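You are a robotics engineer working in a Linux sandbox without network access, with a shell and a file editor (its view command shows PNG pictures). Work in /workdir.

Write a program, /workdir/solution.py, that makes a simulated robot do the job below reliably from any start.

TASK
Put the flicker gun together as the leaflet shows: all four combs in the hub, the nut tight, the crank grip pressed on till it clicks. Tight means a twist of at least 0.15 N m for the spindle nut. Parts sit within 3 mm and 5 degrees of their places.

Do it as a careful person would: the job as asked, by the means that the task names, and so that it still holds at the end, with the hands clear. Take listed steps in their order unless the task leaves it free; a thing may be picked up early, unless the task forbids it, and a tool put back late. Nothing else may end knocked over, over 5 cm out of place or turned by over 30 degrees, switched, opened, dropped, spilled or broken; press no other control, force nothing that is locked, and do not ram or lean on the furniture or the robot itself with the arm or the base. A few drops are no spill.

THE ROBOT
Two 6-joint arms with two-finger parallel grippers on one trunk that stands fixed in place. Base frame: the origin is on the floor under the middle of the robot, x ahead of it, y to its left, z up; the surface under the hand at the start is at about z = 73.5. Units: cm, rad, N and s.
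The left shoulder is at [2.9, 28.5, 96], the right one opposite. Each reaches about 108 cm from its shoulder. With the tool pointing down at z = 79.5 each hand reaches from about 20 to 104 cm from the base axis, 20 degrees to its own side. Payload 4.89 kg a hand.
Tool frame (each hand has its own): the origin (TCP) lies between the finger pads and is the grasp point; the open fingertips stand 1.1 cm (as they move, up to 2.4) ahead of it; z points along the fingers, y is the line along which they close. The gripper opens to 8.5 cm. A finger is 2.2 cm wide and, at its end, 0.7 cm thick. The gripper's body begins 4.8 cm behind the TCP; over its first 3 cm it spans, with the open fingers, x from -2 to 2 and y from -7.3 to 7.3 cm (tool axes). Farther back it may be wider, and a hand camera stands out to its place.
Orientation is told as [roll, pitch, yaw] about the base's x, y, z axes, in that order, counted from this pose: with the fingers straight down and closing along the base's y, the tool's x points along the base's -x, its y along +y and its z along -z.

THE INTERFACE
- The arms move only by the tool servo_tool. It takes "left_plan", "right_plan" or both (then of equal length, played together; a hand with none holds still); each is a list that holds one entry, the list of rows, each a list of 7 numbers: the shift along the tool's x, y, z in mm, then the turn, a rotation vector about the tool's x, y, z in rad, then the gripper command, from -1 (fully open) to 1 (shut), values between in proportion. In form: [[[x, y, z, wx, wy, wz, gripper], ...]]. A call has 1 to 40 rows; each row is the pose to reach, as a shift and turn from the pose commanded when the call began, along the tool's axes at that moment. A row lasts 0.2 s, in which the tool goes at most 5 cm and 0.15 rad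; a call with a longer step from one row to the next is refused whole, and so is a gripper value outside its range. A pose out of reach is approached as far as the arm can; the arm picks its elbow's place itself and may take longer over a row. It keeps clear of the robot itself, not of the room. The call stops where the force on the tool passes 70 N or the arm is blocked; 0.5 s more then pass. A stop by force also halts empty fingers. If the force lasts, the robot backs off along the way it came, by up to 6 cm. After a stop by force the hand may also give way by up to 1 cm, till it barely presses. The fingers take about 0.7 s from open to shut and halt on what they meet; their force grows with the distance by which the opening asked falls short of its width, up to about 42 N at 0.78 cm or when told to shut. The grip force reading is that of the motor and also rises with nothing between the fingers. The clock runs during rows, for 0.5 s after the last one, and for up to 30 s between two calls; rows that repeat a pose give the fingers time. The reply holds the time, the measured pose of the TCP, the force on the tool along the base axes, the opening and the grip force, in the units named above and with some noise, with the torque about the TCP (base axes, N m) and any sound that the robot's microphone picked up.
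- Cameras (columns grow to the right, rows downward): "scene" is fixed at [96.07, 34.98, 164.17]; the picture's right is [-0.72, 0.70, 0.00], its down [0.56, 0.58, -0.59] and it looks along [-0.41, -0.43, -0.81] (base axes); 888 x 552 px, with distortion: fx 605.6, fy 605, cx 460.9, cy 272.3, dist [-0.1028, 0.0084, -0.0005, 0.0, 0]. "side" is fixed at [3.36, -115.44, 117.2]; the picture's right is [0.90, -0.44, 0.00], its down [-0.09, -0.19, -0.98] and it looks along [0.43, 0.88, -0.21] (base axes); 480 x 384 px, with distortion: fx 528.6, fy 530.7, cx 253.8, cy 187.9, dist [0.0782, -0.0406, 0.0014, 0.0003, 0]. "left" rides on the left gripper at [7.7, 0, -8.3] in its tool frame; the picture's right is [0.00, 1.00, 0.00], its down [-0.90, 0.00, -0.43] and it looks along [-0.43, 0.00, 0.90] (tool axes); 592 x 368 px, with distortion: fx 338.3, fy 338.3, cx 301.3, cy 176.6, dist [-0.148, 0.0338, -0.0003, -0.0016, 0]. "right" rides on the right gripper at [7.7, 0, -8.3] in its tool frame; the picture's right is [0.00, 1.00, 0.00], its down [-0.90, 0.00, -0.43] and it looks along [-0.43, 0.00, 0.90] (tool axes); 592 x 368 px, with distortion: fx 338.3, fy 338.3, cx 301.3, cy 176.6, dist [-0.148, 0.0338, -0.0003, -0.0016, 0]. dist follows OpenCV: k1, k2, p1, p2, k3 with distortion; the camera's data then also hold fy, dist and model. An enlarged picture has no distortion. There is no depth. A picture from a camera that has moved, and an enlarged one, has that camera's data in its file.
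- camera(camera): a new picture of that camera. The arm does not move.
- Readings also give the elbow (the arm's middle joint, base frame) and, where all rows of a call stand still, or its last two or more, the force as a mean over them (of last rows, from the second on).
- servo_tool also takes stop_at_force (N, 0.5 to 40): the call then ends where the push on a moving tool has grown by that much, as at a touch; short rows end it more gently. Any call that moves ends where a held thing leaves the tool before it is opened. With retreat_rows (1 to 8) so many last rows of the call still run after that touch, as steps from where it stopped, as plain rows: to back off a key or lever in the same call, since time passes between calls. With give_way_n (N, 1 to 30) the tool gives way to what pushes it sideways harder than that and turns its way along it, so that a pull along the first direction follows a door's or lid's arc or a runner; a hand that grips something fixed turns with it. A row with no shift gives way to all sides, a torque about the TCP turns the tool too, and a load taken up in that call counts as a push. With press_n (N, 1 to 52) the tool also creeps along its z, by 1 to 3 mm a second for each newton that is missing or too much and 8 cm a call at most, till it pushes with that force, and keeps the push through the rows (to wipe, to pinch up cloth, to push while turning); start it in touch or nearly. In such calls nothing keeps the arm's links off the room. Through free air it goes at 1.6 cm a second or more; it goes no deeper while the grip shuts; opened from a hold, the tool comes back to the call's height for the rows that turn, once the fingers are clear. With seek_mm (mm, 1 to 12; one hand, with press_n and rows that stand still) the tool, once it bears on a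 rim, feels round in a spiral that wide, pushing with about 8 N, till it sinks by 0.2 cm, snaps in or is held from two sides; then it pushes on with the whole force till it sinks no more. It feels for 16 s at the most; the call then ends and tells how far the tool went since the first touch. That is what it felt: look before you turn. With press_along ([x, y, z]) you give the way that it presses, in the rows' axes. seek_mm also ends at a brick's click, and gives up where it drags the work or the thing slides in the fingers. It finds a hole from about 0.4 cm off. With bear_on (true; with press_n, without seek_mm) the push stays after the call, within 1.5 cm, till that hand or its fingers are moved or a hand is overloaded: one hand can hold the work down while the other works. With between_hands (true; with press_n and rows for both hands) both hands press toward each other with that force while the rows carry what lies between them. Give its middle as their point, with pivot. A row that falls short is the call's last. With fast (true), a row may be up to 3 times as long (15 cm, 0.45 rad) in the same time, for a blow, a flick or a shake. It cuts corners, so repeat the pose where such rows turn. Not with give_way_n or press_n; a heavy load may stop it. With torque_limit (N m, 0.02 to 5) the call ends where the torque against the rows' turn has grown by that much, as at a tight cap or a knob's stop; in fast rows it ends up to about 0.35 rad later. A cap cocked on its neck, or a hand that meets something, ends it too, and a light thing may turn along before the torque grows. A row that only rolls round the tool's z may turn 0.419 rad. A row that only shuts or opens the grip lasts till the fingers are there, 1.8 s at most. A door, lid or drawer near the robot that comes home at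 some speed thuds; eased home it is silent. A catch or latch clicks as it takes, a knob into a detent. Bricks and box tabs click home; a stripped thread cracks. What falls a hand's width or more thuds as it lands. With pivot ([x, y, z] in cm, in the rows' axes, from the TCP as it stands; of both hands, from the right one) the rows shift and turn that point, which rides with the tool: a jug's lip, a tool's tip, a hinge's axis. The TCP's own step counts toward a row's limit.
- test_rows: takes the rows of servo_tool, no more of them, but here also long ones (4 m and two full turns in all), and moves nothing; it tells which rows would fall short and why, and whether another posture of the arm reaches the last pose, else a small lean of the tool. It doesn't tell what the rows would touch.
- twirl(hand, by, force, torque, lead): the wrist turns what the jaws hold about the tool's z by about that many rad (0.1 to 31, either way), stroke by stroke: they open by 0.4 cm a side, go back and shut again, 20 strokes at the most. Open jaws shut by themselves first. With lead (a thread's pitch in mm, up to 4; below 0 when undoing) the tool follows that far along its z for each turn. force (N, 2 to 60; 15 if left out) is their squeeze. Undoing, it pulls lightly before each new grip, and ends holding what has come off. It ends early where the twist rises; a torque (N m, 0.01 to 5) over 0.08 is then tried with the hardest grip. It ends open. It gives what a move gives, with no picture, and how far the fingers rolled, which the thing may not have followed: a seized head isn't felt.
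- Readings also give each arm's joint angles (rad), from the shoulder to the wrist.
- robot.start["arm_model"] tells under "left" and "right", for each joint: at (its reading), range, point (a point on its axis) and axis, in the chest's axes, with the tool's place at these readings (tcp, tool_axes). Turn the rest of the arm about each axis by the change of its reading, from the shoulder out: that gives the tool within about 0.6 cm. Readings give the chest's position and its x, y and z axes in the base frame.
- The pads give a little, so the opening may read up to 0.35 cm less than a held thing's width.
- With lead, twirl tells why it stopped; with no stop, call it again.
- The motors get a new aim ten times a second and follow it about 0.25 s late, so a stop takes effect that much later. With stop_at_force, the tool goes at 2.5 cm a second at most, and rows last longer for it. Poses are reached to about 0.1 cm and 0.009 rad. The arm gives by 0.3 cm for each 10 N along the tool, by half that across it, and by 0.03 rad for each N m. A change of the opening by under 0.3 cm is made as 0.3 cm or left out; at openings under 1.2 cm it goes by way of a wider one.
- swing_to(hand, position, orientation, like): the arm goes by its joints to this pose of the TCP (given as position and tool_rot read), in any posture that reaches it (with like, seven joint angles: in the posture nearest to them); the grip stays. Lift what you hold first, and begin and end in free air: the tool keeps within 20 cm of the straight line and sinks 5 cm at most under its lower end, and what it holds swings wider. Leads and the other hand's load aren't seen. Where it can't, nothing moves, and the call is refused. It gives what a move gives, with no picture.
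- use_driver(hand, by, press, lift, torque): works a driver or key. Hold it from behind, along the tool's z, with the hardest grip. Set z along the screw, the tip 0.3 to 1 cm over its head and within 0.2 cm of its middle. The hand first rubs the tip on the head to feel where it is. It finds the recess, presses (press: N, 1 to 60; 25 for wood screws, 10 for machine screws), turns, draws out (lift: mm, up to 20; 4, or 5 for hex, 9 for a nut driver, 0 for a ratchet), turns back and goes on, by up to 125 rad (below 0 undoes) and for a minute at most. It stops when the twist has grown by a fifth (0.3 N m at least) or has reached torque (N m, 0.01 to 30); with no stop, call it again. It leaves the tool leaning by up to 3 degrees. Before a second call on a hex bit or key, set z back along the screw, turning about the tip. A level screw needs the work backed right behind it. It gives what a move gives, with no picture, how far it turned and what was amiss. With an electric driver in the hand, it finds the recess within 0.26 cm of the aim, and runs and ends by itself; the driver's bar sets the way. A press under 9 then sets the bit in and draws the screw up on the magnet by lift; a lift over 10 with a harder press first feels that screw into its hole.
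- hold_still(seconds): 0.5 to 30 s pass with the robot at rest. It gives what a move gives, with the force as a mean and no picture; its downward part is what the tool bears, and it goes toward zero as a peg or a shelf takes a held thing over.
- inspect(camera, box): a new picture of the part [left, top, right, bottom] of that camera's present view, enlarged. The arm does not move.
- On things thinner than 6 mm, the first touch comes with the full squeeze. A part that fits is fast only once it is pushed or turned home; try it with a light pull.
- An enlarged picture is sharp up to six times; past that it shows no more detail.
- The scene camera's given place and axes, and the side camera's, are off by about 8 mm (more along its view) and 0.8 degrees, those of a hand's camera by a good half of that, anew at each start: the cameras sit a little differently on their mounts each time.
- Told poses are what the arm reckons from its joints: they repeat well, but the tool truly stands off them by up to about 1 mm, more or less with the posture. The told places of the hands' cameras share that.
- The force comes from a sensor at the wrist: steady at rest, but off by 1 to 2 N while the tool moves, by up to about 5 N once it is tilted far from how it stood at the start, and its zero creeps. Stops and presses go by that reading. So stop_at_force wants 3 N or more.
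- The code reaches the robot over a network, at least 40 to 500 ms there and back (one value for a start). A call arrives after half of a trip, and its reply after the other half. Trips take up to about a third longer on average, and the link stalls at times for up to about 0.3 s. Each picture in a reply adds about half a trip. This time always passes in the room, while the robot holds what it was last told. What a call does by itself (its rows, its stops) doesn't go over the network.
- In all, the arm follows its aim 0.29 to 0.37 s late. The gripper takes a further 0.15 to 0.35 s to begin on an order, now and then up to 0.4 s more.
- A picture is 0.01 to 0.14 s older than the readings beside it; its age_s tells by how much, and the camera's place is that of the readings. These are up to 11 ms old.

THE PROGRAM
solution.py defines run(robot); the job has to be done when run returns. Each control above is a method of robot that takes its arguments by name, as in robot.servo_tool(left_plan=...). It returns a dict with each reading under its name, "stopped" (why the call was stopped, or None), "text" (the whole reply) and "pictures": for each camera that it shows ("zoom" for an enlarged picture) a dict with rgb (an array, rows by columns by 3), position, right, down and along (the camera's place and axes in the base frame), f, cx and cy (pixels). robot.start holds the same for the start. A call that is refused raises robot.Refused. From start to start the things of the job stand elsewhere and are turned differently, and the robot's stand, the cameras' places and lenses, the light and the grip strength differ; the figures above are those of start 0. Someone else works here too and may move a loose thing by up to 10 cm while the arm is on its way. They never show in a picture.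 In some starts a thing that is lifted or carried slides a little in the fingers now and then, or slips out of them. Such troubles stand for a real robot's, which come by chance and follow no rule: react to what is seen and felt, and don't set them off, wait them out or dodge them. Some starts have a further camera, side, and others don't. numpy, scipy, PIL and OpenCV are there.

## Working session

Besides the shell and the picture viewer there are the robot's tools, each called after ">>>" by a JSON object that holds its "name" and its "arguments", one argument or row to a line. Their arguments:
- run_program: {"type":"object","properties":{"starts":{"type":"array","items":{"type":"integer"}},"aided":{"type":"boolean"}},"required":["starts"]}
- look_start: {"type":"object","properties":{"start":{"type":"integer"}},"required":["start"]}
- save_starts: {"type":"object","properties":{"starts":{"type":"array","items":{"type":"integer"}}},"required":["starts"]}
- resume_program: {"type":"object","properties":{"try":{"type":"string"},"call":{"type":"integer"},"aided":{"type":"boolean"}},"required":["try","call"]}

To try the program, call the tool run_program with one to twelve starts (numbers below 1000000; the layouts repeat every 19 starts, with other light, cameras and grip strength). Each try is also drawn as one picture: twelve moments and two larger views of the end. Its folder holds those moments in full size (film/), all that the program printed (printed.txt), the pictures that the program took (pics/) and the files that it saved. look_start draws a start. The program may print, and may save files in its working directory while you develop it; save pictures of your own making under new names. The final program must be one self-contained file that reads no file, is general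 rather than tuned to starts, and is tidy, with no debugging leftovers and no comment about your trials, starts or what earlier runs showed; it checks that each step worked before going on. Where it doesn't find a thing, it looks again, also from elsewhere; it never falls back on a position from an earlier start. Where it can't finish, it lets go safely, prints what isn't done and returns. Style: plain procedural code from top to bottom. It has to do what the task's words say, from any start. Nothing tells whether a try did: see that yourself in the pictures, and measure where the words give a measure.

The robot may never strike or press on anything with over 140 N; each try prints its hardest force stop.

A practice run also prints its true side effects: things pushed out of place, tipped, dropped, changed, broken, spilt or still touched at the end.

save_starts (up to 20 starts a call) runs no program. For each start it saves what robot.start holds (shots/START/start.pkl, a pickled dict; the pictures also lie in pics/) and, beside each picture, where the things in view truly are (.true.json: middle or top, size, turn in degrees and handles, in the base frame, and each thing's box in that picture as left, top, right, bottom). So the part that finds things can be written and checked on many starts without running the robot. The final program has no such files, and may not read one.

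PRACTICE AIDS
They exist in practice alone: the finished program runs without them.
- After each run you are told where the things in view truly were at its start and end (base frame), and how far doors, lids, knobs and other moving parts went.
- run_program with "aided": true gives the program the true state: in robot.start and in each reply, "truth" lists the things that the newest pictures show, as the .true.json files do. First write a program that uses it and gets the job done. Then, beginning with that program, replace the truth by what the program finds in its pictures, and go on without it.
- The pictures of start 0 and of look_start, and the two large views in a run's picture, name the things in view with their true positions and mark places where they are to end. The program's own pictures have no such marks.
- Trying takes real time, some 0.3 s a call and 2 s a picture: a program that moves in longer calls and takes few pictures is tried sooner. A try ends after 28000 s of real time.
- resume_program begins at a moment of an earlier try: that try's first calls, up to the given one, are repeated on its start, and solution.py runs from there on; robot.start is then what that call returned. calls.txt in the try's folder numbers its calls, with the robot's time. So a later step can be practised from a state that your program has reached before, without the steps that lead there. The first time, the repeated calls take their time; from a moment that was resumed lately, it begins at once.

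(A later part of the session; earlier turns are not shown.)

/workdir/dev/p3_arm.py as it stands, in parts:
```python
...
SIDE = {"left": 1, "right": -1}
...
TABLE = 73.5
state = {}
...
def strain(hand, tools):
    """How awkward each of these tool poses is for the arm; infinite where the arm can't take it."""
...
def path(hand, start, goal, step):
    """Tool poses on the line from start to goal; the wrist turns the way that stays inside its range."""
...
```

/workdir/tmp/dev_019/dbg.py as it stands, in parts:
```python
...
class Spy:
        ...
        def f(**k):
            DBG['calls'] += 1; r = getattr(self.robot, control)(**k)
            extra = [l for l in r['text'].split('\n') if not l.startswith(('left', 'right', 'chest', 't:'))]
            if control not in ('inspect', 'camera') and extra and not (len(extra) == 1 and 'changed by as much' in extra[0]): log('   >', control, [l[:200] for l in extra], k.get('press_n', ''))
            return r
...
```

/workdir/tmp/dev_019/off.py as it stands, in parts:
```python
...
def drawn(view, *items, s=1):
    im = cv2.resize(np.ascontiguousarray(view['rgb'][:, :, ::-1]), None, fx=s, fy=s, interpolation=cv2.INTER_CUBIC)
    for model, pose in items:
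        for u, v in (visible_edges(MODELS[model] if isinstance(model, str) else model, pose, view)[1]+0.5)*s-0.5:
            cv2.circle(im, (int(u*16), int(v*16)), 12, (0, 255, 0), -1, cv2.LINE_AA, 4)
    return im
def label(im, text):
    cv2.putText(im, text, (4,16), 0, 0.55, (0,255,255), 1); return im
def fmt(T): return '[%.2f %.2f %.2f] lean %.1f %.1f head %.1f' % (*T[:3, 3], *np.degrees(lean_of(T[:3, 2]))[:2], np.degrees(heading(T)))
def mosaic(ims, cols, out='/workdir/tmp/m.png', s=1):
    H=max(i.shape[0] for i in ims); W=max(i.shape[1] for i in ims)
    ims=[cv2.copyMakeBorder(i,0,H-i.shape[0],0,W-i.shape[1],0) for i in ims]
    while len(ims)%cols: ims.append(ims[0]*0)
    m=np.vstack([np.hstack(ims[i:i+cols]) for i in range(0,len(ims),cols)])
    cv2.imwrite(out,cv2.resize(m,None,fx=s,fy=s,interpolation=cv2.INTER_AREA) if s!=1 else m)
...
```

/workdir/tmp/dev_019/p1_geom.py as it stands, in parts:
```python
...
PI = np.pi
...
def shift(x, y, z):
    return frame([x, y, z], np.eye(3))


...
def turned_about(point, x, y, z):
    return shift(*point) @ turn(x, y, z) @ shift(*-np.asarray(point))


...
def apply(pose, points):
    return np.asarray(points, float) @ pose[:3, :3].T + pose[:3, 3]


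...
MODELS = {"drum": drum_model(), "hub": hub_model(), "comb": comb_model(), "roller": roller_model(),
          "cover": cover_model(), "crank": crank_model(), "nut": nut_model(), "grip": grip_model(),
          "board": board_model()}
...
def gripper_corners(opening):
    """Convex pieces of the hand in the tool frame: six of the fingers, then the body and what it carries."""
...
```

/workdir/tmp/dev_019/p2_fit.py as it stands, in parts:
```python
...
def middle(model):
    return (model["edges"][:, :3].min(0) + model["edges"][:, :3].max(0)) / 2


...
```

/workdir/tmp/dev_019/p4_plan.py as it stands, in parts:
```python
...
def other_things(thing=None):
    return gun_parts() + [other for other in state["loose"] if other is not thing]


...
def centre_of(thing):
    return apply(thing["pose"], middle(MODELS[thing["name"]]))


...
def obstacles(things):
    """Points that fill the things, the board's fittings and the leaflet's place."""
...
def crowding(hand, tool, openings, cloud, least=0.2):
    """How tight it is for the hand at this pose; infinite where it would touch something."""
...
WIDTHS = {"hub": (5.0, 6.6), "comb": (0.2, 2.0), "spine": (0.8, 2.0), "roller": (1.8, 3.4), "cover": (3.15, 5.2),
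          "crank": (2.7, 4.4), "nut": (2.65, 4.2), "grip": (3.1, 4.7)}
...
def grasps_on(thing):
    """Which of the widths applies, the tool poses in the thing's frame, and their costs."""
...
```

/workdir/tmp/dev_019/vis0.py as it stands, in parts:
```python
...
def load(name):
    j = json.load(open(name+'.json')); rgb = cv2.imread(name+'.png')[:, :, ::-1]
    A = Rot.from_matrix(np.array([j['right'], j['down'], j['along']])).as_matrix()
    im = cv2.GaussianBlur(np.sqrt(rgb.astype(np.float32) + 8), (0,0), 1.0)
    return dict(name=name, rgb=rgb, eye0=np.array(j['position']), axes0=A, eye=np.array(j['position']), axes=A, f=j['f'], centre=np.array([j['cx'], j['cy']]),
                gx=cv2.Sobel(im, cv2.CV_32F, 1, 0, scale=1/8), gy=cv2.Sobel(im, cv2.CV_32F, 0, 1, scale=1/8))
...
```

```bash
cd /workdir; grep -h DROPPED runs/024_*/log.txt | cut -c1-170; sed -n '/DROPPED/,$p' runs/024_start100/log.txt | grep -E "search|plan|TROUBLE|surveyed" | cut -c1-200;  sed -n '/DROPPED/,$p' runs/024_start108/log.txt | grep -E "search|plan|TROUBLE|surveyed" | cut -c1-200 | head -12; python3 - <<'EOF'
exec(open('/workdir/dev/off.py').read())
ims=[]
for s in (95,96,97,99,100,103,105,106,108):
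    fs = sorted(glob.glob(f'runs/024_start{s}/v*_inspect_gun.pkl'))
    if s in (100,108): fs = sorted(glob.glob(f'runs/024_start{s}/v*_examine.pkl')); fs = [f for f in fs if glob.glob(f[:-4]+'.jpg')]
    if s==100: fs=[f for f in fs if int(os.path.basename(f)[1:4])>0]
    v=pickle.load(open(fs[-1],'rb')); ims.append(label(drawn(v), str(s)))
mosaic(ims,3,s=0.85)
EOF
```

```text
[670|668|c301] DROPPED roller drum [75.50 -4.07 74.56] lean -0.0 -0.0 head -0.1 [([65.2, -5.7, 75.5], 114.0, 90)]
[704|703|c326] DROPPED cover drum [70.53 6.03 74.33] lean -0.0 -0.0 head -0.3 [([68.5, 21.0, 79.0], -94.0, 31)]
[755|789|c352] DROPPED crank drum [75.48 -4.00 74.43] lean -0.0 -0.0 head -0.3 [([75.7, 0.3, 84.7], 18.0, 0)]
[846|910|c377] DROPPED crank drum [70.41 11.00 74.39] lean 0.0 0.0 head 0.1 [([68.9, 16.6, 84.7], 0.0, 0)]
[1041|1049|c477] DROPPED nut drum [70.48 0.86 74.49] lean -0.0 0.0 head 0.2 [([67.4, 3.5, 84.4], 7.0, 0)]
[1064|1271|c421] DROPPED grip drum [65.39 0.95 74.47] lean -0.0 0.0 head 0.2 [([70.7, -2.0, 86.0], -78.0, 0)]
[1140|1337|c419] DROPPED grip drum [75.38 5.89 74.38] lean -0.0 0.0 head 0.3 [([79.2, -3.6, 75.8], -163.0, 84)]
[250|225|c122] DROPPED hub drum [65.53 -4.02 74.49] lean -0.0 -0.0 head -0.2 [([61.4, -7.0, 78.9], 92.0, 0)]
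[310|272|c147] DROPPED comb drum [65.51 -3.98 74.39] lean -0.0 -0.0 head 0.4 [([70.2, -3.7, 79.2], 101.0, 38)]
[380|357|c179] DROPPED comb drum [65.39 11.10 74.31] lean -0.0 -0.0 head 0.5 [([69.2, 11.0, 78.9], 0.0, 1)]
[519|493|c227] DROPPED comb drum [65.49 1.00 74.40] lean -0.0 0.0 head 0.3 [([65.5, 4.7, 78.9], 90.0, 1)]
[624|603|c278] DROPPED comb drum [80.48 10.97 74.31] lean -0.0 -0.0 head -0.5 [([84.2, 10.9, 78.9], -2.0, 1)]
[670|668|c301] TROUBLE test drop < put_on<place_part<install<assemble
[752|736|c337]    search cover q 0.96 at [81.9 31.8 75.4] centre [82.2  32.33 75.83] tilt 4 true [([82.2, 32.3, 75.9], 151.0, 4)] v103
[765|744|c342]    search grip q 0.83 at [ 57.3 -42.6  77. ] centre [ 57.2  -42.67  75.83] tilt 75 true [([57.2, -42.6, 75.7], 124.0, 75)] v105
[773|751|c346]    search roller q 0.77 at [62.1 -7.6 78.8] centre [65.24 -5.67 75.67] tilt 90 true [([65.2, -5.7, 75.5], 114.0, 90)] v107
[790|762|c353]    search nut q 0.92 at [42.   5.9 74.5] centre [41.81  5.91 74.35] tilt 1 true [([41.8, 5.9, 74.3], -129.0, 0)] v109
[802|773|c359]    search crank q 0.32 at [95.  13.9 75.7] centre [96.04 11.67 74.63] tilt 31 true [([65.7, 16.6, 75.5], 72.0, 0)] v111
[820|785|c366]    search crank q 0.34 at [95.3 -0.8 75.7] centre [97.02 -1.04 74.68] tilt 13 true [([65.7, 16.6, 75.5], 72.0, 0)] v113
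[837|798|c373]    search crank q 0.90 at [65.7 16.6 75.7] centre [65.72 16.63 75.48] tilt 0 true [([65.7, 16.6, 75.5], 72.0, 0)] v115
[837|798|c373] surveyed board [74.95 -4.13 74.56] lean -0.0 0.0 head -0.0 missing []
[837|799|c373]    plan RELAY [47.00 -9.00 73.66] lean 0.0 0.0 head -150.0 right roller cost 4.3 grasp [-1.49 -0.00 8.20] lean 0.0 -41.3 head -180.0 | pick tilt 48 str 40.4 roll -0.06 | put tilt 41 str
[890|843|c396] TROUBLE the held part slipped from the fingers < call<follow<move<insert<set_down<place_part<install<assemble
[969|908|c432]    search cover q 0.92 at [82.5 33.  75.4] centre [82.2  32.36 75.84] tilt 4 true [([82.2, 32.3, 75.9], 151.0, 4)] v133
[990|921|c438]    search grip q 0.87 at [ 57.3 -42.6  77. ] centre [ 57.2  -42.68  75.82] tilt 74 true [([57.2, -42.6, 75.7], 124.0, 75)] v135
[1010|934|c444]    search roller q 0.86 at [53.1 -0.3 77.9] centre [50.39 -3.95 74.43] tilt 90 true [([50.4, -3.9, 74.3], 116.0, 90)] v137
[1033|948|c452]    search nut q 0.89 at [41.8  5.9 74.5] centre [41.82  5.94 74.34] tilt 1 true [([41.8, 5.9, 74.3], -129.0, 0)] v139
[1056|963|c460]    search crank q 0.26 at [ 32.6 -75.9  74.8] centre [ 29.08 -75.98  74.28] tilt 35 true [([65.7, 16.6, 75.5], 72.0, 0)] v141
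[1072|973|c467]    search crank q 0.37 at [95.  15.1 75.7] centre [96.44 11.85 74.82] tilt 11 true [([65.7, 16.6, 75.5], 72.0, 0)] v143
[1097|989|c475]    search crank q 0.22 at [ 40.5 -77.3  74.8] centre [ 42.5  -78.82  73.71] tilt 21 true [([65.7, 16.6, 75.5], 72.0, 0)] v145
[1116|1002|c482]    search crank q 0.34 at [95.2  3.1 75.7] centre [94.07  4.44 75.08] tilt 28 true [([65.7, 16.6, 75.5], 72.0, 0)] v147
[1135|1014|c489]    search crank q 0.32 at [95.  -0.7 75.7] centre [96.63  3.89 75.07] tilt 26 true [([65.7, 16.6, 75.5], 72.0, 0)] v149
[1135|1014|c489] surveyed board [74.92 -3.76 74.59] lean -0.0 0.0 head -0.0 missing ['crank']
[1135|1015|c489] TROUBLE no grasp on the roller is within reach < choose<place_part<install<assemble
[1207|1072|c520]    search cover q 0.95 at [81.9 31.8 75.4] centre [82.18 32.36 75.84] tilt 4 true [([82.2, 32.3, 75.9], 151.0, 4)] v162
[1221|1081|c525]    search grip q 0.90 at [ 57.4 -42.7  77. ] centre [ 57.22 -42.65  75.77] tilt 74 true [([57.2, -42.6, 75.7], 124.0, 75)] v164
[1230|1089|c529]    search roller q 0.79 at [49.8 -3.9 77.8] centre [50.4  -3.88 74.4 ] tilt 90 true [([50.4, -3.9, 74.3], 116.0, 90)] v166
[1247|1099|c536]    search nut q 0.92 at [41.9  6.  74.4] centre [41.84  5.94 74.33] tilt 0 true [([41.8, 5.9, 74.3], -129.0, 0)] v168
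[1258|1107|c542]    search crank q 0.36 at [95.  10.5 75.6] centre [96.48  9.11 74.94] tilt 10 true [([65.7, 16.6, 75.5], 72.0, 0)] v170
[1268|1115|c548]    search crank q 0.34 at [95.3  0.9 75.6] centre [94.16  0.57 74.83] tilt 28 true [([65.7, 16.6, 75.5], 72.0, 0)] v172
[1286|1129|c555]    search crank q 0.32 at [ 95.5 -10.3  75.6] centre [ 94.07 -10.1   75.13] tilt 29 true [([65.7, 16.6, 75.5], 72.0, 0)] v174
[1303|1145|c562]    search crank q 0.85 at [66.4 17.8 75.6] centre [65.73 16.66 75.52] tilt 0 true [([65.7, 16.6, 75.5], 72.0, 0)] v176
[1303|1145|c562] surveyed board [74.98 -4.09 74.55] lean -0.0 0.0 head -0.0 missing []
[1303|1146|c562] TROUBLE no grasp on the roller is within reach < choose<place_part<install<assemble
[1140|1337|c419] TROUBLE test drop < put_on<place_part<install<assemble
[1212|1397|c450]    search grip q 0.64 at [79.7 -4.8 76.8] centre [79.21 -3.73 75.93] tilt 88 true [([79.2, -3.6, 75.8], -163.0, 84)] v131
[1212|1397|c450] surveyed board [74.76 5.77 74.36] lean -0.0 0.0 head 0.1 missing []
[1212|1398|c450] TROUBLE no grasp on the grip is within reach < choose<place_part<install<assemble
[1291|1460|c481]    search grip q 0.32 at [ 33.  -66.1  75.9] centre [ 28.94 -69.04  74.34] tilt 66 true [([79.2, -3.6, 75.8], -163.0, 84)] v144
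[1308|1471|c488]    search grip q 0.33 at [ 41.2 -67.   75.9] centre [ 44.93 -67.66  74.45] tilt 73 true [([79.2, -3.6, 75.8], -163.0, 84)] v146
[1319|1477|c492]    search grip q 0.28 at [ 67.  -35.3  76.8] centre [ 67.06 -36.68  74.11] tilt 97 true [([79.2, -3.6, 75.8], -163.0, 84)] v148
[1330|1485|c498]    search grip q 0.23 at [50.1 -3.5 75.9] centre [50.96 -1.45 73.48] tilt 94 true [([79.2, -3.6, 75.8], -163.0, 84)] v150
[1353|1499|c506]    search grip q 0.19 at [42.9  4.7 75.9] centre [45.8   3.11 76.23] tilt 91 true [([79.2, -3.6, 75.8], -163.0, 84)] v152
[1353|1499|c506] surveyed board [74.88 5.85 74.36] lean -0.0 0.0 head -0.2 missing ['grip']
[1353|1499|c506] TROUBLE the grip isn't seen < install<assemble<run
[1426|1556|c536]    search grip q 0.64 at [79.7 -4.9 76.8] centre [79.13 -3.72 75.87] tilt 84 true [([79.2, -3.6, 75.8], -163.0, 84)] v165
```

View /workdir/tmp/m.png

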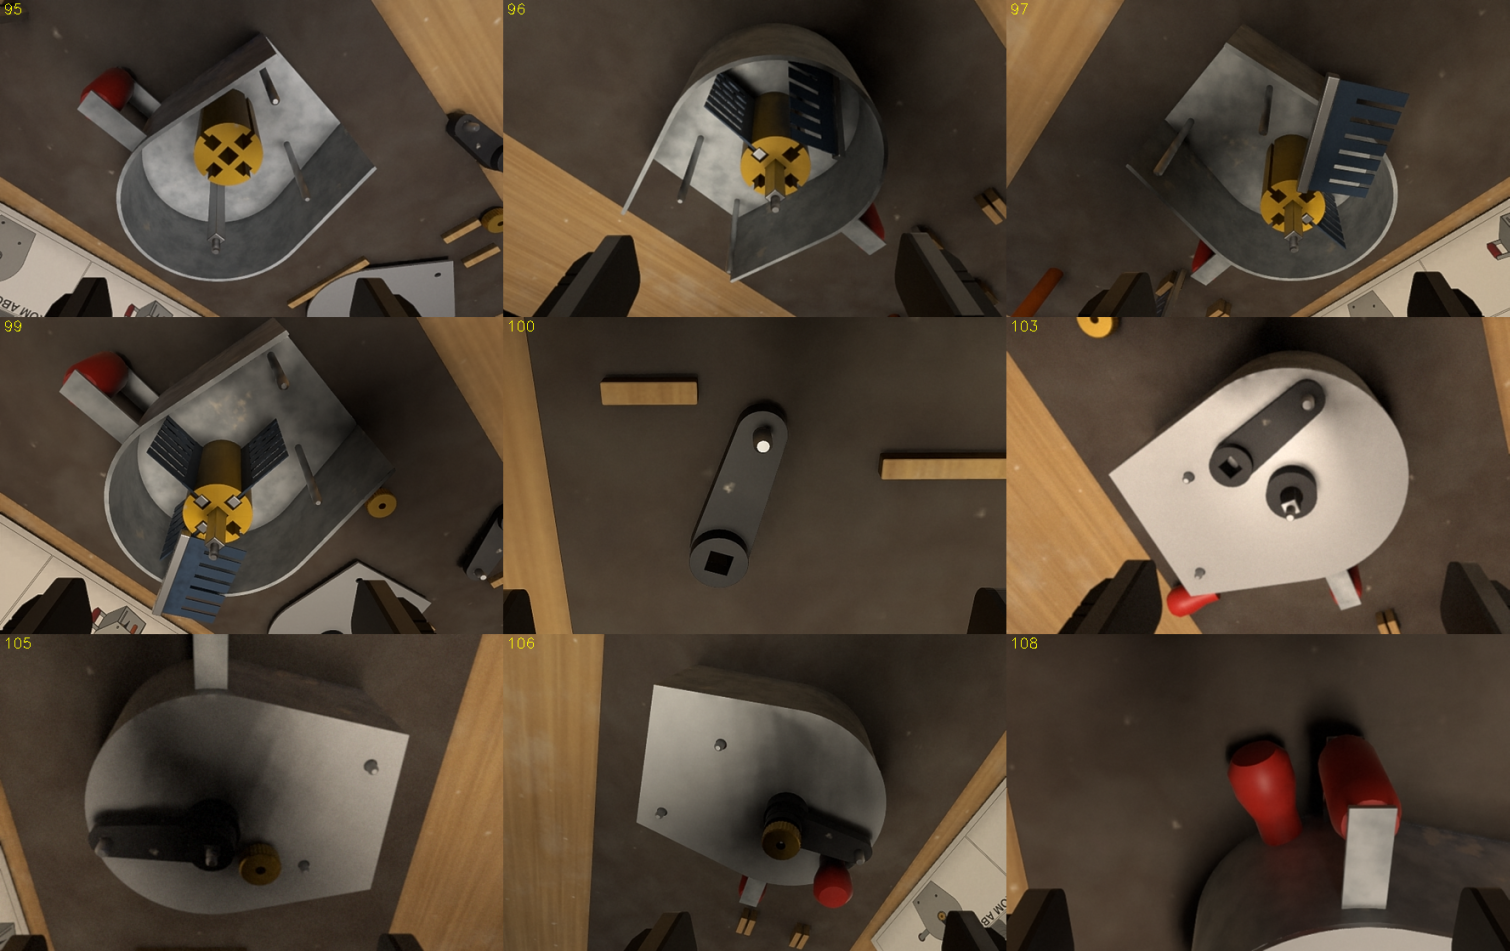

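```bash
cd /workdir; sed -n '/c373\] surveyed/,/c396/p' runs/024_start100/log.txt | cut -c1-250; ls runs/024_start100/state* runs/024_start9[79]/state* | tr '\n' ' '; cat > tmp/why.py <<'EOF'
exec(open('/workdir/dev/off.py').read())
def loadstate(f):
    state.clear(); state.update(pickle.load(open(f,'rb')))
    state['reply'] = {h+'_position': [40, 53*SIDE[h], 108] for h in SIDE}; state['reply'].update({h+'_tool_rot': [0,0,0] for h in SIDE})
def why(thing):
    name = thing['name']; print(name, fmt(thing['pose']), centre_of(thing).round(1)); cloud = obstacles(other_things(thing))
    poses = [thing['pose']] + ([thing["pose"] @ turned_about([0, 0, middle(MODELS[name])[2]], PI, 0, 0)] if name in ('hub','comb','roller') else [])
    for pose in poses:
        kind, grasps, costs = grasps_on({'name': name, 'pose': pose}); picks = pose @ grasps; width, opening = WIDTHS[kind]
        for hand in SIDE:
            ok = np.isfinite(strain(hand, shift(0,0,2) @ picks)) & (np.abs(picks[:,2,1]) < 0.72)
            free = [i for i in np.nonzero(ok)[0] if np.isfinite(crowding(hand, picks[i], (width, opening), cloud))]
            floor = [ (apply(picks[i], np.vstack(gripper_corners(opening)+gripper_corners(width)))[:,2].min() - TABLE) for i in np.nonzero(ok)[0]]
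            print('  ', kind, hand, len(grasps), 'reachable', ok.sum(), 'free', len(free), 'best floor gap %.2f' % max(floor, default=-9))
if __name__ == '__main__':
    loadstate(sys.argv[1])
    for t in state['loose']:
        if t['name'] == sys.argv[2]: why(t)
EOF
python3 tmp/why.py runs/024_start100/state_c562.pkl roller
```

```text
[837|798|c373] surveyed board [74.95 -4.13 74.56] lean -0.0 0.0 head -0.0 missing []
[837|799|c373]    plan RELAY [47.00 -9.00 73.66] lean 0.0 0.0 head -150.0 right roller cost 4.3 grasp [-1.49 -0.00 8.20] lean 0.0 -41.3 head -180.0 | pick tilt 48 str 40.4 roll -0.06 | put tilt 41 str 62.0 roll -0.06 cpu 0.9
[859|813|c381]    take roller q 0.88 change [-0.02 0.05 -0.04] lean 0.2 0.4 head -0.0 v117
[868|819|c385]    take roller q 0.90 change [0.03 -0.04 0.04] lean 0.1 0.2 head 0.0 v118
[876|824|c388]    lower False [61.64 -7.28 77.14] F [0.1 1.  0.5] w 3.46
[887|840|c395]    hold q 0.86 [0.05 -0.02 0.13] lean -0.0 -0.9 head 0.0 w 1.63 believed [47.01 -8.99 93.91] [([46.9, -9.0, 93.8], 53.0, 1)] v120 cpu 1
[887|843|c396]    > servo_tool ['heard: thud', 'stopped in row 6 (right hand): the held thing left the tool; the commanded pose is now the measured one'] 
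runs/024_start100/state_c125.pkl runs/024_start100/state_c157.pkl runs/024_start100/state_c192.pkl runs/024_start100/state_c2.pkl runs/024_start100/state_c224.pkl runs/024_start100/state_c252.pkl runs/024_start100/state_c286.pkl runs/024_start100/state_c373.pkl runs/024_start100/state_c489.pkl runs/024_start100/state_c562.pkl runs/024_start97/state_c1035.pkl runs/024_start97/state_c130.pkl runs/024_start97/state_c162.pkl runs/024_start97/state_c2.pkl runs/024_start97/state_c276.pkl runs/024_start97/state_c670.pkl runs/024_start97/state_c98.pkl runs/024_start99/state_c124.pkl runs/024_start99/state_c157.pkl runs/024_start99/state_c190.pkl runs/024_start99/state_c2.pkl runs/024_start99/state_c224.pkl runs/024_start99/state_c257.pkl runs/024_start99/state_c385.pkl runs/024_start99/state_c491.pkl runs/024_start99/state_c598.pkl roller [54.18 -2.06 74.41] lean 39.1 -81.2 head -154.3 [50.4 -3.9 74.4]
   roller left 1200 reachable 164 free 0 best floor gap 0.19
   roller right 1200 reachable 91 free 0 best floor gap 0.19
   roller left 1200 reachable 166 free 0 best floor gap 0.20
   roller right 1200 reachable 158 free 0 best floor gap 0.20
```

```bash
cd /workdir; ls dev; wc -l dev/p*.py; cat dev/mk.sh; cat dev/p1_geom.py
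```

```text
dbg.py
lib0.py
mk.sh
mos.py
off.py
old
p1_geom.py
p2_fit.py
p3_arm.py
p4_plan.py
p5_see.py
p6_job.py
t4.py
t5.py
t6.py
t7.py
t8.py
t9.py
vis0.py
  290 dev/p1_geom.py
  184 dev/p2_fit.py
  216 dev/p3_arm.py
  220 dev/p4_plan.py
  360 dev/p5_see.py
  343 dev/p6_job.py
 1613 total
#!/bin/bash
cd /workdir/dev; cat p[0-9]_*.py "$@" > ../solution.py; python3 -c "import ast;ast.parse(open('../solution.py').read())"
"""Put the flicker gun together: hub, four combs, roller, cover, crank, nut, grip.

Parts are found by fitting wire models to the hand cameras' pictures. Lengths are in cm,
angles in rad, and a pose is a 4 x 4 matrix in the base frame.
"""
from functools import lru_cache

import cv2
import numpy as np
from numpy.linalg import inv, norm
from scipy.spatial import ConvexHull, cKDTree
from scipy.spatial.transform import Rotation

PI = np.pi
UP = np.array([0.0, 0.0, 1.0])


# ---------------------------------------------------------------- poses

def unit(v):
    return v / (norm(v, axis=-1, keepdims=True) + 1e-12)


def wrap(angle, period=2 * PI):
    return (angle + period / 2) % period - period / 2


def frame(point, axes):
    pose = np.eye(4)
    pose[:3, :3], pose[:3, 3] = axes, point
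    return pose


def shift(x, y, z):
    return frame([x, y, z], np.eye(3))


def turn(x, y, z):
    return frame([0, 0, 0], Rotation.from_rotvec([x, y, z]).as_matrix())


def turned_about(point, x, y, z):
    return shift(*point) @ turn(x, y, z) @ shift(*-np.asarray(point))


def rotvec(pose):
    return Rotation.from_matrix(pose[:3, :3]).as_rotvec()


def apply(pose, points):
    return np.asarray(points, float) @ pose[:3, :3].T + pose[:3, 3]


def nudged(pose, twist, about):
    """The pose turned by twist[:3] about a point and shifted by twist[3:]."""
    return shift(*twist[3:]) @ turned_about(about, *twist[:3]) @ pose


def lean_of(axis):
    """The shortest turn that takes the vertical to this axis."""
    return unit(np.cross(UP, axis)) * np.arccos(np.clip(axis[2], -1, 1))


def tilt_of(pose):
    return np.arccos(np.clip(pose[2, 2], -1, 1))


def heading(pose):
    upright = turn(*-lean_of(pose[:3, 2])) @ pose
    return np.arctan2(upright[1, 0], upright[0, 0])


DOWN = turn(0, PI, 0)


def pointing(point, yaw, pitch=0.0):
    """A tool pose with the fingers down."""
    return shift(*point) @ turn(0, 0, yaw) @ turn(0, pitch, 0) @ DOWN


# ---------------------------------------------------------------- wire models
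# A model holds edge samples (point, direction, the normals of the two faces that meet there,
# length) and convex hulls that hide what lies behind them.

def circle(radius, x=0.0, y=0.0, sides=40):
    a = np.arange(sides) * 2 * PI / sides
    return np.c_[x + radius * np.cos(a), y + radius * np.sin(a)]


def rectangle(x0, x1, y0, y1):
    return np.array([[x0, y0], [x1, y0], [x1, y1], [x0, y1]], float)


def square(side):
    return rectangle(-side / 2, side / 2, -side / 2, side / 2)


def rounded(side, radius):
    """The outline at this distance round a square."""
    return np.vstack([np.roll(circle(radius, *corner, 8), 4 - 2 * k, 0)[:3] for k, corner in enumerate(square(side))])


def at_height(outline, z):
    return np.c_[outline, np.full(len(outline), z)]


def sample_edges(a, b, n1, n2, gap):
    length = norm(b - a, axis=1)
    count = np.ceil(length / gap).astype(int)
    i = np.repeat(np.arange(len(a)), count)
    part = np.concatenate([(np.arange(c) + 0.5) / c for c in count])[:, None]
    n1, n2 = np.broadcast_to(n1, a.shape), np.broadcast_to(n2, a.shape)
    return np.hstack([a[i] + part * (b - a)[i], unit(b - a)[i], n1[i], n2[i], (length / count)[i, None]])


def hull(points):
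    return np.unique(np.round(ConvexHull(points).equations, 4), axis=0)


def solid(rings, gap=0.25, foot=True, top=True):
    """A convex body through closed outlines, listed from its foot up."""
    ahead = [np.roll(ring, -1, 0) for ring in rings]
    sides = [unit(np.cross(b - a, above - a)) for a, b, above in zip(rings, ahead, rings[1:])]
    faces = [-UP if foot else sides[0]] + sides + [UP if top else sides[-1]]
    edges = [sample_edges(ring, ahead[k], faces[k], faces[k + 1], gap) for k, ring in enumerate(rings)]
    edges += [sample_edges(rings[k], rings[k + 1], np.roll(n, 1, 0), n, gap) for k, n in enumerate(sides)]
    return {"edges": np.vstack(edges), "hulls": [hull(np.vstack(rings))]}


def prism(outline, z0, z1, gap=0.25):
    return solid([at_height(outline, z0), at_height(outline, z1)], gap)


def lathe(profile, x=0.0, y=0.0, sides=40, **options):
    return solid([at_height(circle(r, x, y, sides), z) for r, z in profile], **options)


def line(points, normal, gap=0.25):
    """An edge drawn on a face, seen whenever that face is."""
    points, normal = np.asarray(points, float), np.asarray(normal, float)
    return {"edges": sample_edges(points[:-1], points[1:], normal, normal / 2, gap), "hulls": []}


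def hole(outline, z, side=1):
    return line(at_height(np.vstack([outline, outline[:1]]), z), side * UP)


def moved_hulls(hulls, pose):
    return [planes @ inv(pose) for planes in hulls]


def moved(model, pose):
    e = model["edges"]
    vectors = [e[:, k:k + 3] @ pose[:3, :3].T for k in (3, 6, 9)]
    return {"edges": np.hstack([apply(pose, e[:, :3]), *vectors, e[:, 12:]]),
            "hulls": moved_hulls(model["hulls"], pose)}


def joined(*models):
    return {"edges": np.vstack([m["edges"] for m in models]), "hulls": sum((m["hulls"] for m in models), [])}


def turned_part(*models):
    """A model that looks the same however it is spun about its z."""
    return {**joined(*models), "round": True}


def some_edges(model, wanted):
    return {**model, "edges": model["edges"][wanted(model["edges"][:, 0], model["edges"][:, 2])]}


def drum_outline(radius, half_mouth, depth=11.0):
    reach = np.arctan2(half_mouth, -depth) - np.arccos(radius / np.hypot(depth, half_mouth))
    a = np.linspace(-reach, reach, 40)
    return np.vstack([[-depth, -half_mouth], radius * np.c_[np.cos(a), np.sin(a)], [-depth, half_mouth]])


# Every part has its origin at its foot, on the axis that it is put on by.
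ROLLER_PIN, OTHER_PIN, CRANK_PIN = (-6.09, 3.4), (-9.19, -3.8), (6.2, 0.0)
SLOT_RADIUS = 1.52
BOARD_OUTLINE, BOARD_THICKNESS = rectangle(-18, 18, -45, 45), 0.9
HOLDERS = [(x, y) for x in (2.0, 9.5) for y in (-20.5, -32.5)]
# The battens and the cheeks of the comb holders on the board: their bounds in x and y, and their height.
FITTINGS = ([(x0, x1, y - 0.5, y + 0.5, 0.8)
             for x0, x1, y in ((-15, -11, 26), (-15, -11, 31.6), (-3, 9, 22), (-3, 9, 33.2))]
            + [(x + dx - 0.4, x + dx + 0.4, y - 4.2, y - 1.2, 2.0) for x, y in HOLDERS for dx in (-0.55, 0.55)])


def drum_model():
    pins = [lathe([(0.3, 0.3), (0.3, 9.7), (0.15, 10.0)], x, y, 16, gap=0.4) for x, y in (ROLLER_PIN, OTHER_PIN)]
    wall = drum_outline(7.9, 5.6)[[0, 1, 7, 14, 20, 27, 34, 40, 41]]
    panels = [hull(np.vstack([at_height(np.array([a, b]) * k, z) for k in (0.96, 1) for z in (0, 8.8)]))
              for a, b in zip(wall, wall[1:])]
    return joined(line(at_height(drum_outline(7.9, 5.6), 8.9), UP, 0.5),
                  line(at_height(drum_outline(7.59, 5.27), 8.9), UP, 0.5),
                  line([[-11, -5.27, 0.29], [-11, 5.27, 0.29]], UP, 0.4),
                  line([[0.91, -8.1, 7.92], [0.91, -12.52, 7.92], [-0.91, -12.52, 7.92], [-0.91, -8.1, 7.92]], UP),
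                  prism(square(0.97), 0.3, 12.3, 0.3), lathe([(0.3, 12.3), (0.3, 13.4), (0.2, 13.51)], sides=16),
                  *pins, {"edges": np.zeros((0, 13)), "hulls": panels})


def hub_model():
    slot = np.array([[2.49, 0.186], [1.983, 0.186], [1.983, 0.463], [1.058, 0.463]])
    slot = np.vstack([slot, slot[::-1] * [1, -1]])
    quarter = joined(line(at_height(slot, 8.4), UP), line(at_height(slot, 0), -UP),
                     *[line([[2.5, y, 0], [2.5, y, 8.4]], [1, 0, 0], 0.4) for y in (-0.186, 0.186)])
    return joined(lathe([(2.5, 0), (2.5, 8.4)]), hole(square(1.105), 8.4), hole(square(1.105), 0, -1),
                  *[moved(quarter, turn(0, 0, k * PI / 2)) for k in range(4)])


def comb_model():
    tines = [prism(rectangle(1.8, 4.89, -0.06, 0.06), z, z + 0.8, 0.4) for z in 0.2 + 1.2 * np.arange(7)]
    spine = [at_height(rounded(0.64, radius), z) for radius, z in
             ((0.002, 0), (0.057, 0.023), (0.08, 0.08), (0.08, 8.32), (0.057, 8.377), (0.002, 8.4))]
    comb = joined(solid(spine, 0.15), prism(rectangle(0.39, 1.8, -0.08, 0.08), 0.2, 8.2, 0.4), *tines)
    return some_edges(comb, lambda x, z: np.abs(x - 1.8) > 0.01)


def roller_model():
    return turned_part(lathe([(0.9, 0), (0.9, 8.4)]), hole(circle(0.36), 8.4), hole(circle(0.36), 0, -1))


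def cover_model():
    return joined(prism(drum_outline(7.91, 5.6), 0, 0.3, 0.5), lathe([(1.69, 0.3), (1.69, 1.7)]),
                  hole(circle(0.767), 1.7),
                  *[hole(circle(0.383, x, y, 16), 0.3) for x, y in (ROLLER_PIN, OTHER_PIN)])


def crank_model():
    a, b = np.linspace(-1.522, 1.522, 14), np.linspace(1.522, 2 * PI - 1.522, 18)
    arm = np.vstack([CRANK_PIN + 1.09 * np.c_[np.cos(a), np.sin(a)], 1.39 * np.c_[np.cos(b), np.sin(b)]])
    return joined(prism(arm, 0, 1.0), lathe([(1.34, 1.0), (1.34, 1.8)]), hole(square(1.095), 1.8),
                  hole(square(1.095), 0, -1), lathe([(0.4, 1.0), (0.4, 2.0), (0.255, 2.2)], *CRANK_PIN, 20))


def nut_model():
    return turned_part(lathe([(0.8, 0), (0.8, 0.6)], top=False), lathe([(1.343, 0.6), (1.343, 1.38), (1.25, 1.6)]),
                       hole(circle(0.33), 1.6), hole(circle(0.33), 0, -1))


def grip_model():
    return turned_part(lathe([(1.1, 0), (1.1, 1.4)], top=False), hole(circle(0.43), 0, -1),
                       lathe([(1.1, 1.4), (1.55, 3.0), (1.55, 4.3), (1.1, 4.9)], foot=False))


def board_model():
    """The work board with its battens and comb holders; the origin is the middle of its top."""
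    return joined(line(at_height(np.vstack([BOARD_OUTLINE, BOARD_OUTLINE[0]]), 0), UP, 1.0),
                  *[prism(rectangle(*bounds), 0, height, 0.4) for *bounds, height in FITTINGS])


MODELS = {"drum": drum_model(), "hub": hub_model(), "comb": comb_model(), "roller": roller_model(),
          "cover": cover_model(), "crank": crank_model(), "nut": nut_model(), "grip": grip_model(),
          "board": board_model()}
# A comb's tines look alike at many heights; these edges don't.
COMB_RIM = some_edges(MODELS["comb"], lambda x, z: (z < 0.25) | (z > 8.15) | (x > 4.85))
SPINE_FOOT = some_edges(MODELS["comb"], lambda x, z: (x < 0.45) & (z < 1.5))
SPINE_ENDS = some_edges(MODELS["comb"], lambda x, z: (x < 0.45) & ((z < 1.5) | (z > 8.2)))


def fingertip(opening):
    """How far the fingertips stand ahead of the TCP."""
    return np.sqrt(5.715 ** 2 - (opening / 2 - 0.5) ** 2) - 3.24


def box(x0, x1, y0, y1, z0, z1):
    return np.array([[x, y, z] for x in (x0, x1) for y in (y0, y1) for z in (z0, z1)], float)


def gripper_corners(opening):
    """Convex pieces of the hand in the tool frame: six of the fingers, then the body and what it carries."""
    y, tip = opening / 2, fingertip(opening)
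    finger = [box(-1.12, 1.12, y, y + 0.8, tip - 3.8, tip),
              np.vstack([box(-0.8, 0.8, y + 0.5, y + 1.3, tip - 1.0, tip - 0.9),
                         box(-1.4, 1.4, y + 0.2, y + 1.8, tip - 4.5, tip - 3.4)]),
              np.vstack([box(-2, 2, y + 0.1, y + 3.1, tip - 5.5, tip - 3.7), box(-2, 2, 0.6, 6.4, -8.5, -7.5)])]
    return finger + [piece * [1, -1, 1] for piece in finger] + [
        box(-2, 2, -2.6, 2.6, -7.8, -4.8), box(-3.9, 3.9, -4.5, 4.5, -19, -7.0), box(3.9, 10.0, -3.2, 3.2, -13, -7.4),
        box(-6, -3.9, -3, 3, -13.5, -8.5)]


@lru_cache(None)
def gripper_hulls(opening):
    return [hull(piece) for piece in gripper_corners(opening)]


def points_of(name, pose):
    return apply(pose, MODELS[name]["edges"][::5, :3])
```

```bash
cd /workdir; cat dev/p4_plan.py
```

```text
# ---------------------------------------------------------------- choosing grasps and viewpoints
# A thing is a dict with its name and pose. The parts fitted so far have their poses in the drum's frame.

# The least and the greatest x and y, in the board's frame, that are free: the table stands in a corner of the room.
ROOM = np.array([[-150, -92], [45, 78]])


def gun_parts():
    fitted = [{"name": part["name"], "pose": state["drum"] @ part["pose"]} for part in state["fitted"]]
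    return [{"name": "drum", "pose": state["drum"]}] + fitted


def other_things(thing=None):
    return gun_parts() + [other for other in state["loose"] if other is not thing]


def forget(thing):
    state["loose"] = [other for other in state["loose"] if other is not thing]


def centre_of(thing):
    return apply(thing["pose"], middle(MODELS[thing["name"]]))


def ceiling():
    """A height that clears everything on the table."""
    things = other_things() if "drum" in state else []
    return max([TABLE + 16] + [points_of(thing["name"], thing["pose"])[:, 2].max() + 1.5 for thing in things])


def past_edge(points):
    """How far the points lie outside the board; negative on it."""
    return (np.abs(apply(inv(state["board"]), points)[..., :2]) - BOARD_OUTLINE[2]).max(-1)


def floor_under(points):
    return state["board"][2, 3] - BOARD_THICKNESS * (past_edge(points) > 0.15)


def wall_gap(points):
    """How far the points are from the bounds of the room round the table."""
    local = apply(inv(state["board"]), points)[:, :2]
    return min((local - ROOM[0]).min(), (ROOM[1] - local).min())


def obstacles(things):
    """Points that fill the things, the board's fittings and the leaflet's place."""
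    fittings = MODELS["board"]["edges"][:, :3]
    points = np.vstack([apply(thing["pose"], MODELS[thing["name"]]["edges"][:, :3]) for thing in things]
                       + [apply(state["board"], fittings[fittings[:, 2] > 0.1])])
    points = points[np.argsort(-points[:, 2])]
    tops = points[np.unique(np.round(points[:, :2] / 0.3), axis=0, return_index=True)[1]]
    columns = np.vstack([tops - depth * UP for depth in range(18)])
    leaflet = [[20 + x, y, 1.5 * x] for x in np.arange(0, 19, 1.5) for y in range(-45, 46, 3)]
    return np.vstack([columns[columns[:, 2] > state["board"][2, 3] - 0.5], apply(state["board"], leaflet)])


def gap(points, hulls):
    return min((points @ planes[:, :3].T + planes[:, 3]).max(1).min(initial=9) for planes in hulls)


def crowding(hand, tool, openings, cloud, least=0.2):
    """How tight it is for the hand at this pose; infinite where it would touch something."""
    corners = apply(tool, np.vstack([piece for opening in openings for piece in gripper_corners(opening)]))
    if (corners[:, 2] - floor_under(corners)).min() < least - 0.05:
        return np.inf
    local = apply(inv(tool), cloud)
    local = local[(np.abs(local - [2, 0, -8]) < [11, 10, 13]).all(1)]
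    joints = wrist(hand, tool[:3, 3], tool[:3, 2])[2]
    room = min(*(gap(local, gripper_hulls(opening)) for opening in openings),
               norm(cloud[::4, None] - joints, axis=2).min() - 8.5, wall_gap(corners), wall_gap(joints) - 6.5)
    return np.inf if room < least else 0.8 * max(1 + least - room, 0) ** 2


# For each part: its width between the pads and the opening to take it with. A comb that has fallen over is
# taken by its spine.
WIDTHS = {"hub": (5.0, 6.6), "comb": (0.2, 2.0), "spine": (0.8, 2.0), "roller": (1.8, 3.4), "cover": (3.15, 5.2),
          "crank": (2.7, 4.4), "nut": (2.65, 4.2), "grip": (3.1, 4.7)}
# For each part: the lowest place on it for a fingertip, the steepest pitch of the hand on it, and the holds,
# best first. A hold is the point (x, z) that the fingers close on and how far their tips pass it.
HOLDS = {"hub": (0, 1.1, [(0, 7.0, 1.1), (0, 7.3, 0.6)]),
         "comb": (0, 0.55, [(2.4, 6.6, 1.3), (2.4, 7.2, 1.2), (3.1, 7.5, 0.9), (3.7, 7.7, 0.7)]),
         "roller": (0, 1.1, [(0, 7.2, 1.2), (0, 6.5, 0.2)]),
         "cover": (0.45, 0.3, [(0, 1.2, 0.65), (0, 1.2, 0.45)]),
         "crank": (0.1, 0.4, [(0, 0.9, 0.6), (1.8, 0.7, 0.4), (0, 1.2, 0.3)]),
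         "nut": (0.1, 1.1, [(0, 1.1, 0.65), (0, 1.1, 0.4), (0, 1.2, 0.25)]),
         "grip": (0, 1.1, [(0, 3.7, 1.1), (0, 3.7, 0.75), (0, 3.8, 0.4)])}


@lru_cache(None)
def holds_on(name):
    """Tool poses in the part's frame, closing along its y, that leave the part itself clear; and their costs."""
    (width, opening), (lowest, steepest, holds) = WIDTHS[name], HOLDS[name]
    poses, costs = [], []
    for rank, (x, z, depth) in enumerate(holds):
        for pitch in 0.09 * np.arange(-(steepest // 0.09), steepest // 0.09 + 1):
            for yaw in (0, PI) if name in ("comb", "crank") else (0,):
                pose = pointing([x, 0, z], yaw, pitch) @ shift(0, 0, depth - fingertip(width))
                body = apply(inv(pose), MODELS[name]["edges"][:, :3])
                if (apply(pose, gripper_corners(width)[0])[:, 2].min() > lowest
                        and gap(body, gripper_hulls(opening)) > 0.25):
                    poses.append(pose)
                    costs.append(0.5 * rank + (3.0 if name == "comb" and yaw else 0))
    return np.array(poses), np.array(costs)


def spine_holds():
    """Tool poses that pinch a comb's spine from one side, with a corner of a fingertip on the fin; and their costs.

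    The comb's lean in the fingers shows best with the camera over its top end.
    """
    choices = [(side, pitch, z, yaw) for side in (1, -1) for pitch in np.arange(0.65, 1.1, 0.07)
               for z in (4.5, 6.0) for yaw in (0, PI)]
    poses = [shift(0, side * (0.03 + 1.12 * np.cos(pitch)), z) @ turn(-side * pitch, 0, 0)
             @ pointing([0, 0, fingertip(0.8)], yaw + PI / 2) for side, pitch, z, yaw in choices]
    return np.array(poses), np.array([0.3 * pose[2, 3] + 2 * (pose[2, 0] < 0) for pose in poses])


def grasps_on(thing):
    """Which of the widths applies, the tool poses in the thing's frame, and their costs."""
    name, upward = thing["name"], thing["pose"][2, :3]
    if name == "comb" and abs(upward[1]) > 0.7:
        return "spine", *spine_holds()
    poses, costs = holds_on(name)
    if name in ("comb", "crank"):
        return name, poses, costs
    angles = np.arctan2(upward[1], upward[0]) + np.arange(24) * PI / 12
    if name == "cover":
        angles = (np.arange(8) + 0.5) * PI / 4
    return name, np.concatenate([turn(0, 0, angle) @ poses for angle in angles]), np.tile(costs, len(angles))


def nearer_hand(point):
    return min(SIDE, key=lambda hand: norm(point - state[hand]["shoulder"]))


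def fingertips(tools, opening):
    """The two fingertips of a hand at each of these poses, as columns."""
    return (tools @ np.transpose([[0, side * opening / 2, fingertip(opening), 1] for side in (1, -1)]))[..., :3, :]


def plan(thing, cloud, goals, approach, square_on=False):
    """The easiest way to move the thing to one of the goals, coming down on it from approach above; or None."""
    kind, grasps, costs = grasps_on(thing)
    width, opening = WIDTHS[kind]
    picks, puts = thing["pose"] @ grasps, np.array(goals)[:, None] @ grasps
    slope = np.abs(picks[:, 2, 1])
    costs = costs + np.where(slope > 0.72, np.inf, 8 * slope ** 2 * (tilt_of(thing["pose"]) > 0.6))
    for point in state["blocked"]:
        costs = costs + 2 * np.exp(-((fingertips(picks, opening) - point[:, None]) ** 2).sum(1)).sum(1)
    if square_on:
        costs = np.where(grasps[:, 2, 2] < -0.9999, costs, np.inf)
    favourite, best, least = nearer_hand(centre_of(thing)), None, np.inf
    for hand in sorted(SIDE, key=lambda side: side != favourite):
        totals = (costs + 0.6 * (hand != favourite) + strain(hand, shift(0, 0, 2) @ picks)
                  + strain(hand, shift(0, 0, approach) @ puts))
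        at_pick, weighed = {}, 0
        for index in np.argsort(totals, axis=None):
            goal, grasp = np.unravel_index(index, totals.shape)
            if totals[goal, grasp] >= least or weighed > 600:
                break
            if grasp not in at_pick:
                at_pick[grasp] = crowding(hand, picks[grasp], (width, opening), cloud)
            total = totals[goal, grasp] + at_pick[grasp]
            if total < least:
                weighed += 1
                total += 0.5 * crowding(hand, puts[goal, grasp], (width, width + 1.1), cloud)
            if total < least:
                least = total
                best = {"cost": total, "hand": hand, "kind": kind, "grasp": grasps[grasp], "pose": thing["pose"],
                        "goal": goals[goal]}
    return best


def plan_either_end(thing, goals, approach, square_on=False):
    name, poses, cloud = thing["name"], [thing["pose"]], obstacles(other_things(thing))
    if name in ("hub", "comb", "roller") and "seat" not in thing:
        poses.append(thing["pose"] @ turned_about([0, 0, middle(MODELS[name])[2]], PI, 0, 0))
    plans = [plan({"name": name, "pose": pose}, cloud, goals, approach, square_on) for pose in poses]
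    return min(filter(None, plans), key=lambda found: found["cost"], default=None)


def free_place():
    """A clear, level place on the table or the board that both hands reach well."""
    grid = np.mgrid[42:70, -35:36, 0:1].reshape(3, -1).T
    room = cKDTree(obstacles(other_things())[:, :2]).query(grid[:, :2])[0]
    scores = np.minimum(room, 14) + 3 * np.minimum(np.abs(past_edge(grid)), 5) - 0.1 * norm(grid - [54, 0, 0], axis=1)
    return grid[scores.argmax()]


def viewpoints(hand, points, distance, slants, things):
    """Tool poses, well apart, from which the camera has a clear view of the points; others after each survey."""
    centre, cloud, chosen = points.mean(0), obstacles(things), []
    hulls = behind({"blockers": []}, things)["blockers"]
    choices = [(yaw, slant, far) for yaw in np.arange(16) * PI / 8 for slant in (0.15, 0.3, 0.45, 0.6, 0.75, 0.9)
               for far in (1, 1.25, 1.6)]
    tools = np.array([viewpoint(centre, distance * far, yaw, slant) for yaw, slant, far in choices])
    yaw, slant, far = np.transpose(choices)
    effort = (strain(hand, tools) + 3 * (far - 1) + np.where(tools[:, 2, 3] < TABLE + 12.5, np.inf, 0)
              + 0.1 * np.abs(wrist_roll(hand, tools) - wrist_roll(hand, tool_pose(hand)))
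              + 0.4 * (state["surveys"] > 1) * np.cos(yaw + 2.4 * state["surveys"]))
    for wanted in slants:
        costs = effort + 8 * (slant - wanted) ** 2
        for tool in chosen:
            apart = Rotation.from_matrix((inv(tool) @ tools)[:, :3, :3]).magnitude()
            costs = costs + 2 * np.maximum(1.6 - apart, 0) ** 2
        best, least = None, np.inf
        for index in np.argsort(costs):
            if costs[index] >= least:
                break
            cost = costs[index] + crowding(hand, tools[index], (FULL_OPENING,), cloud, 2.0)
            if cost < least:
                cost += 6 * hidden(points[::len(points) // 30 + 1], (tools[index] @ CAMERA)[:3, 3], hulls).mean()
            if cost < least:
                best, least = tools[index], cost
        if best is not None:
            chosen.append(best)
    return chosen
```

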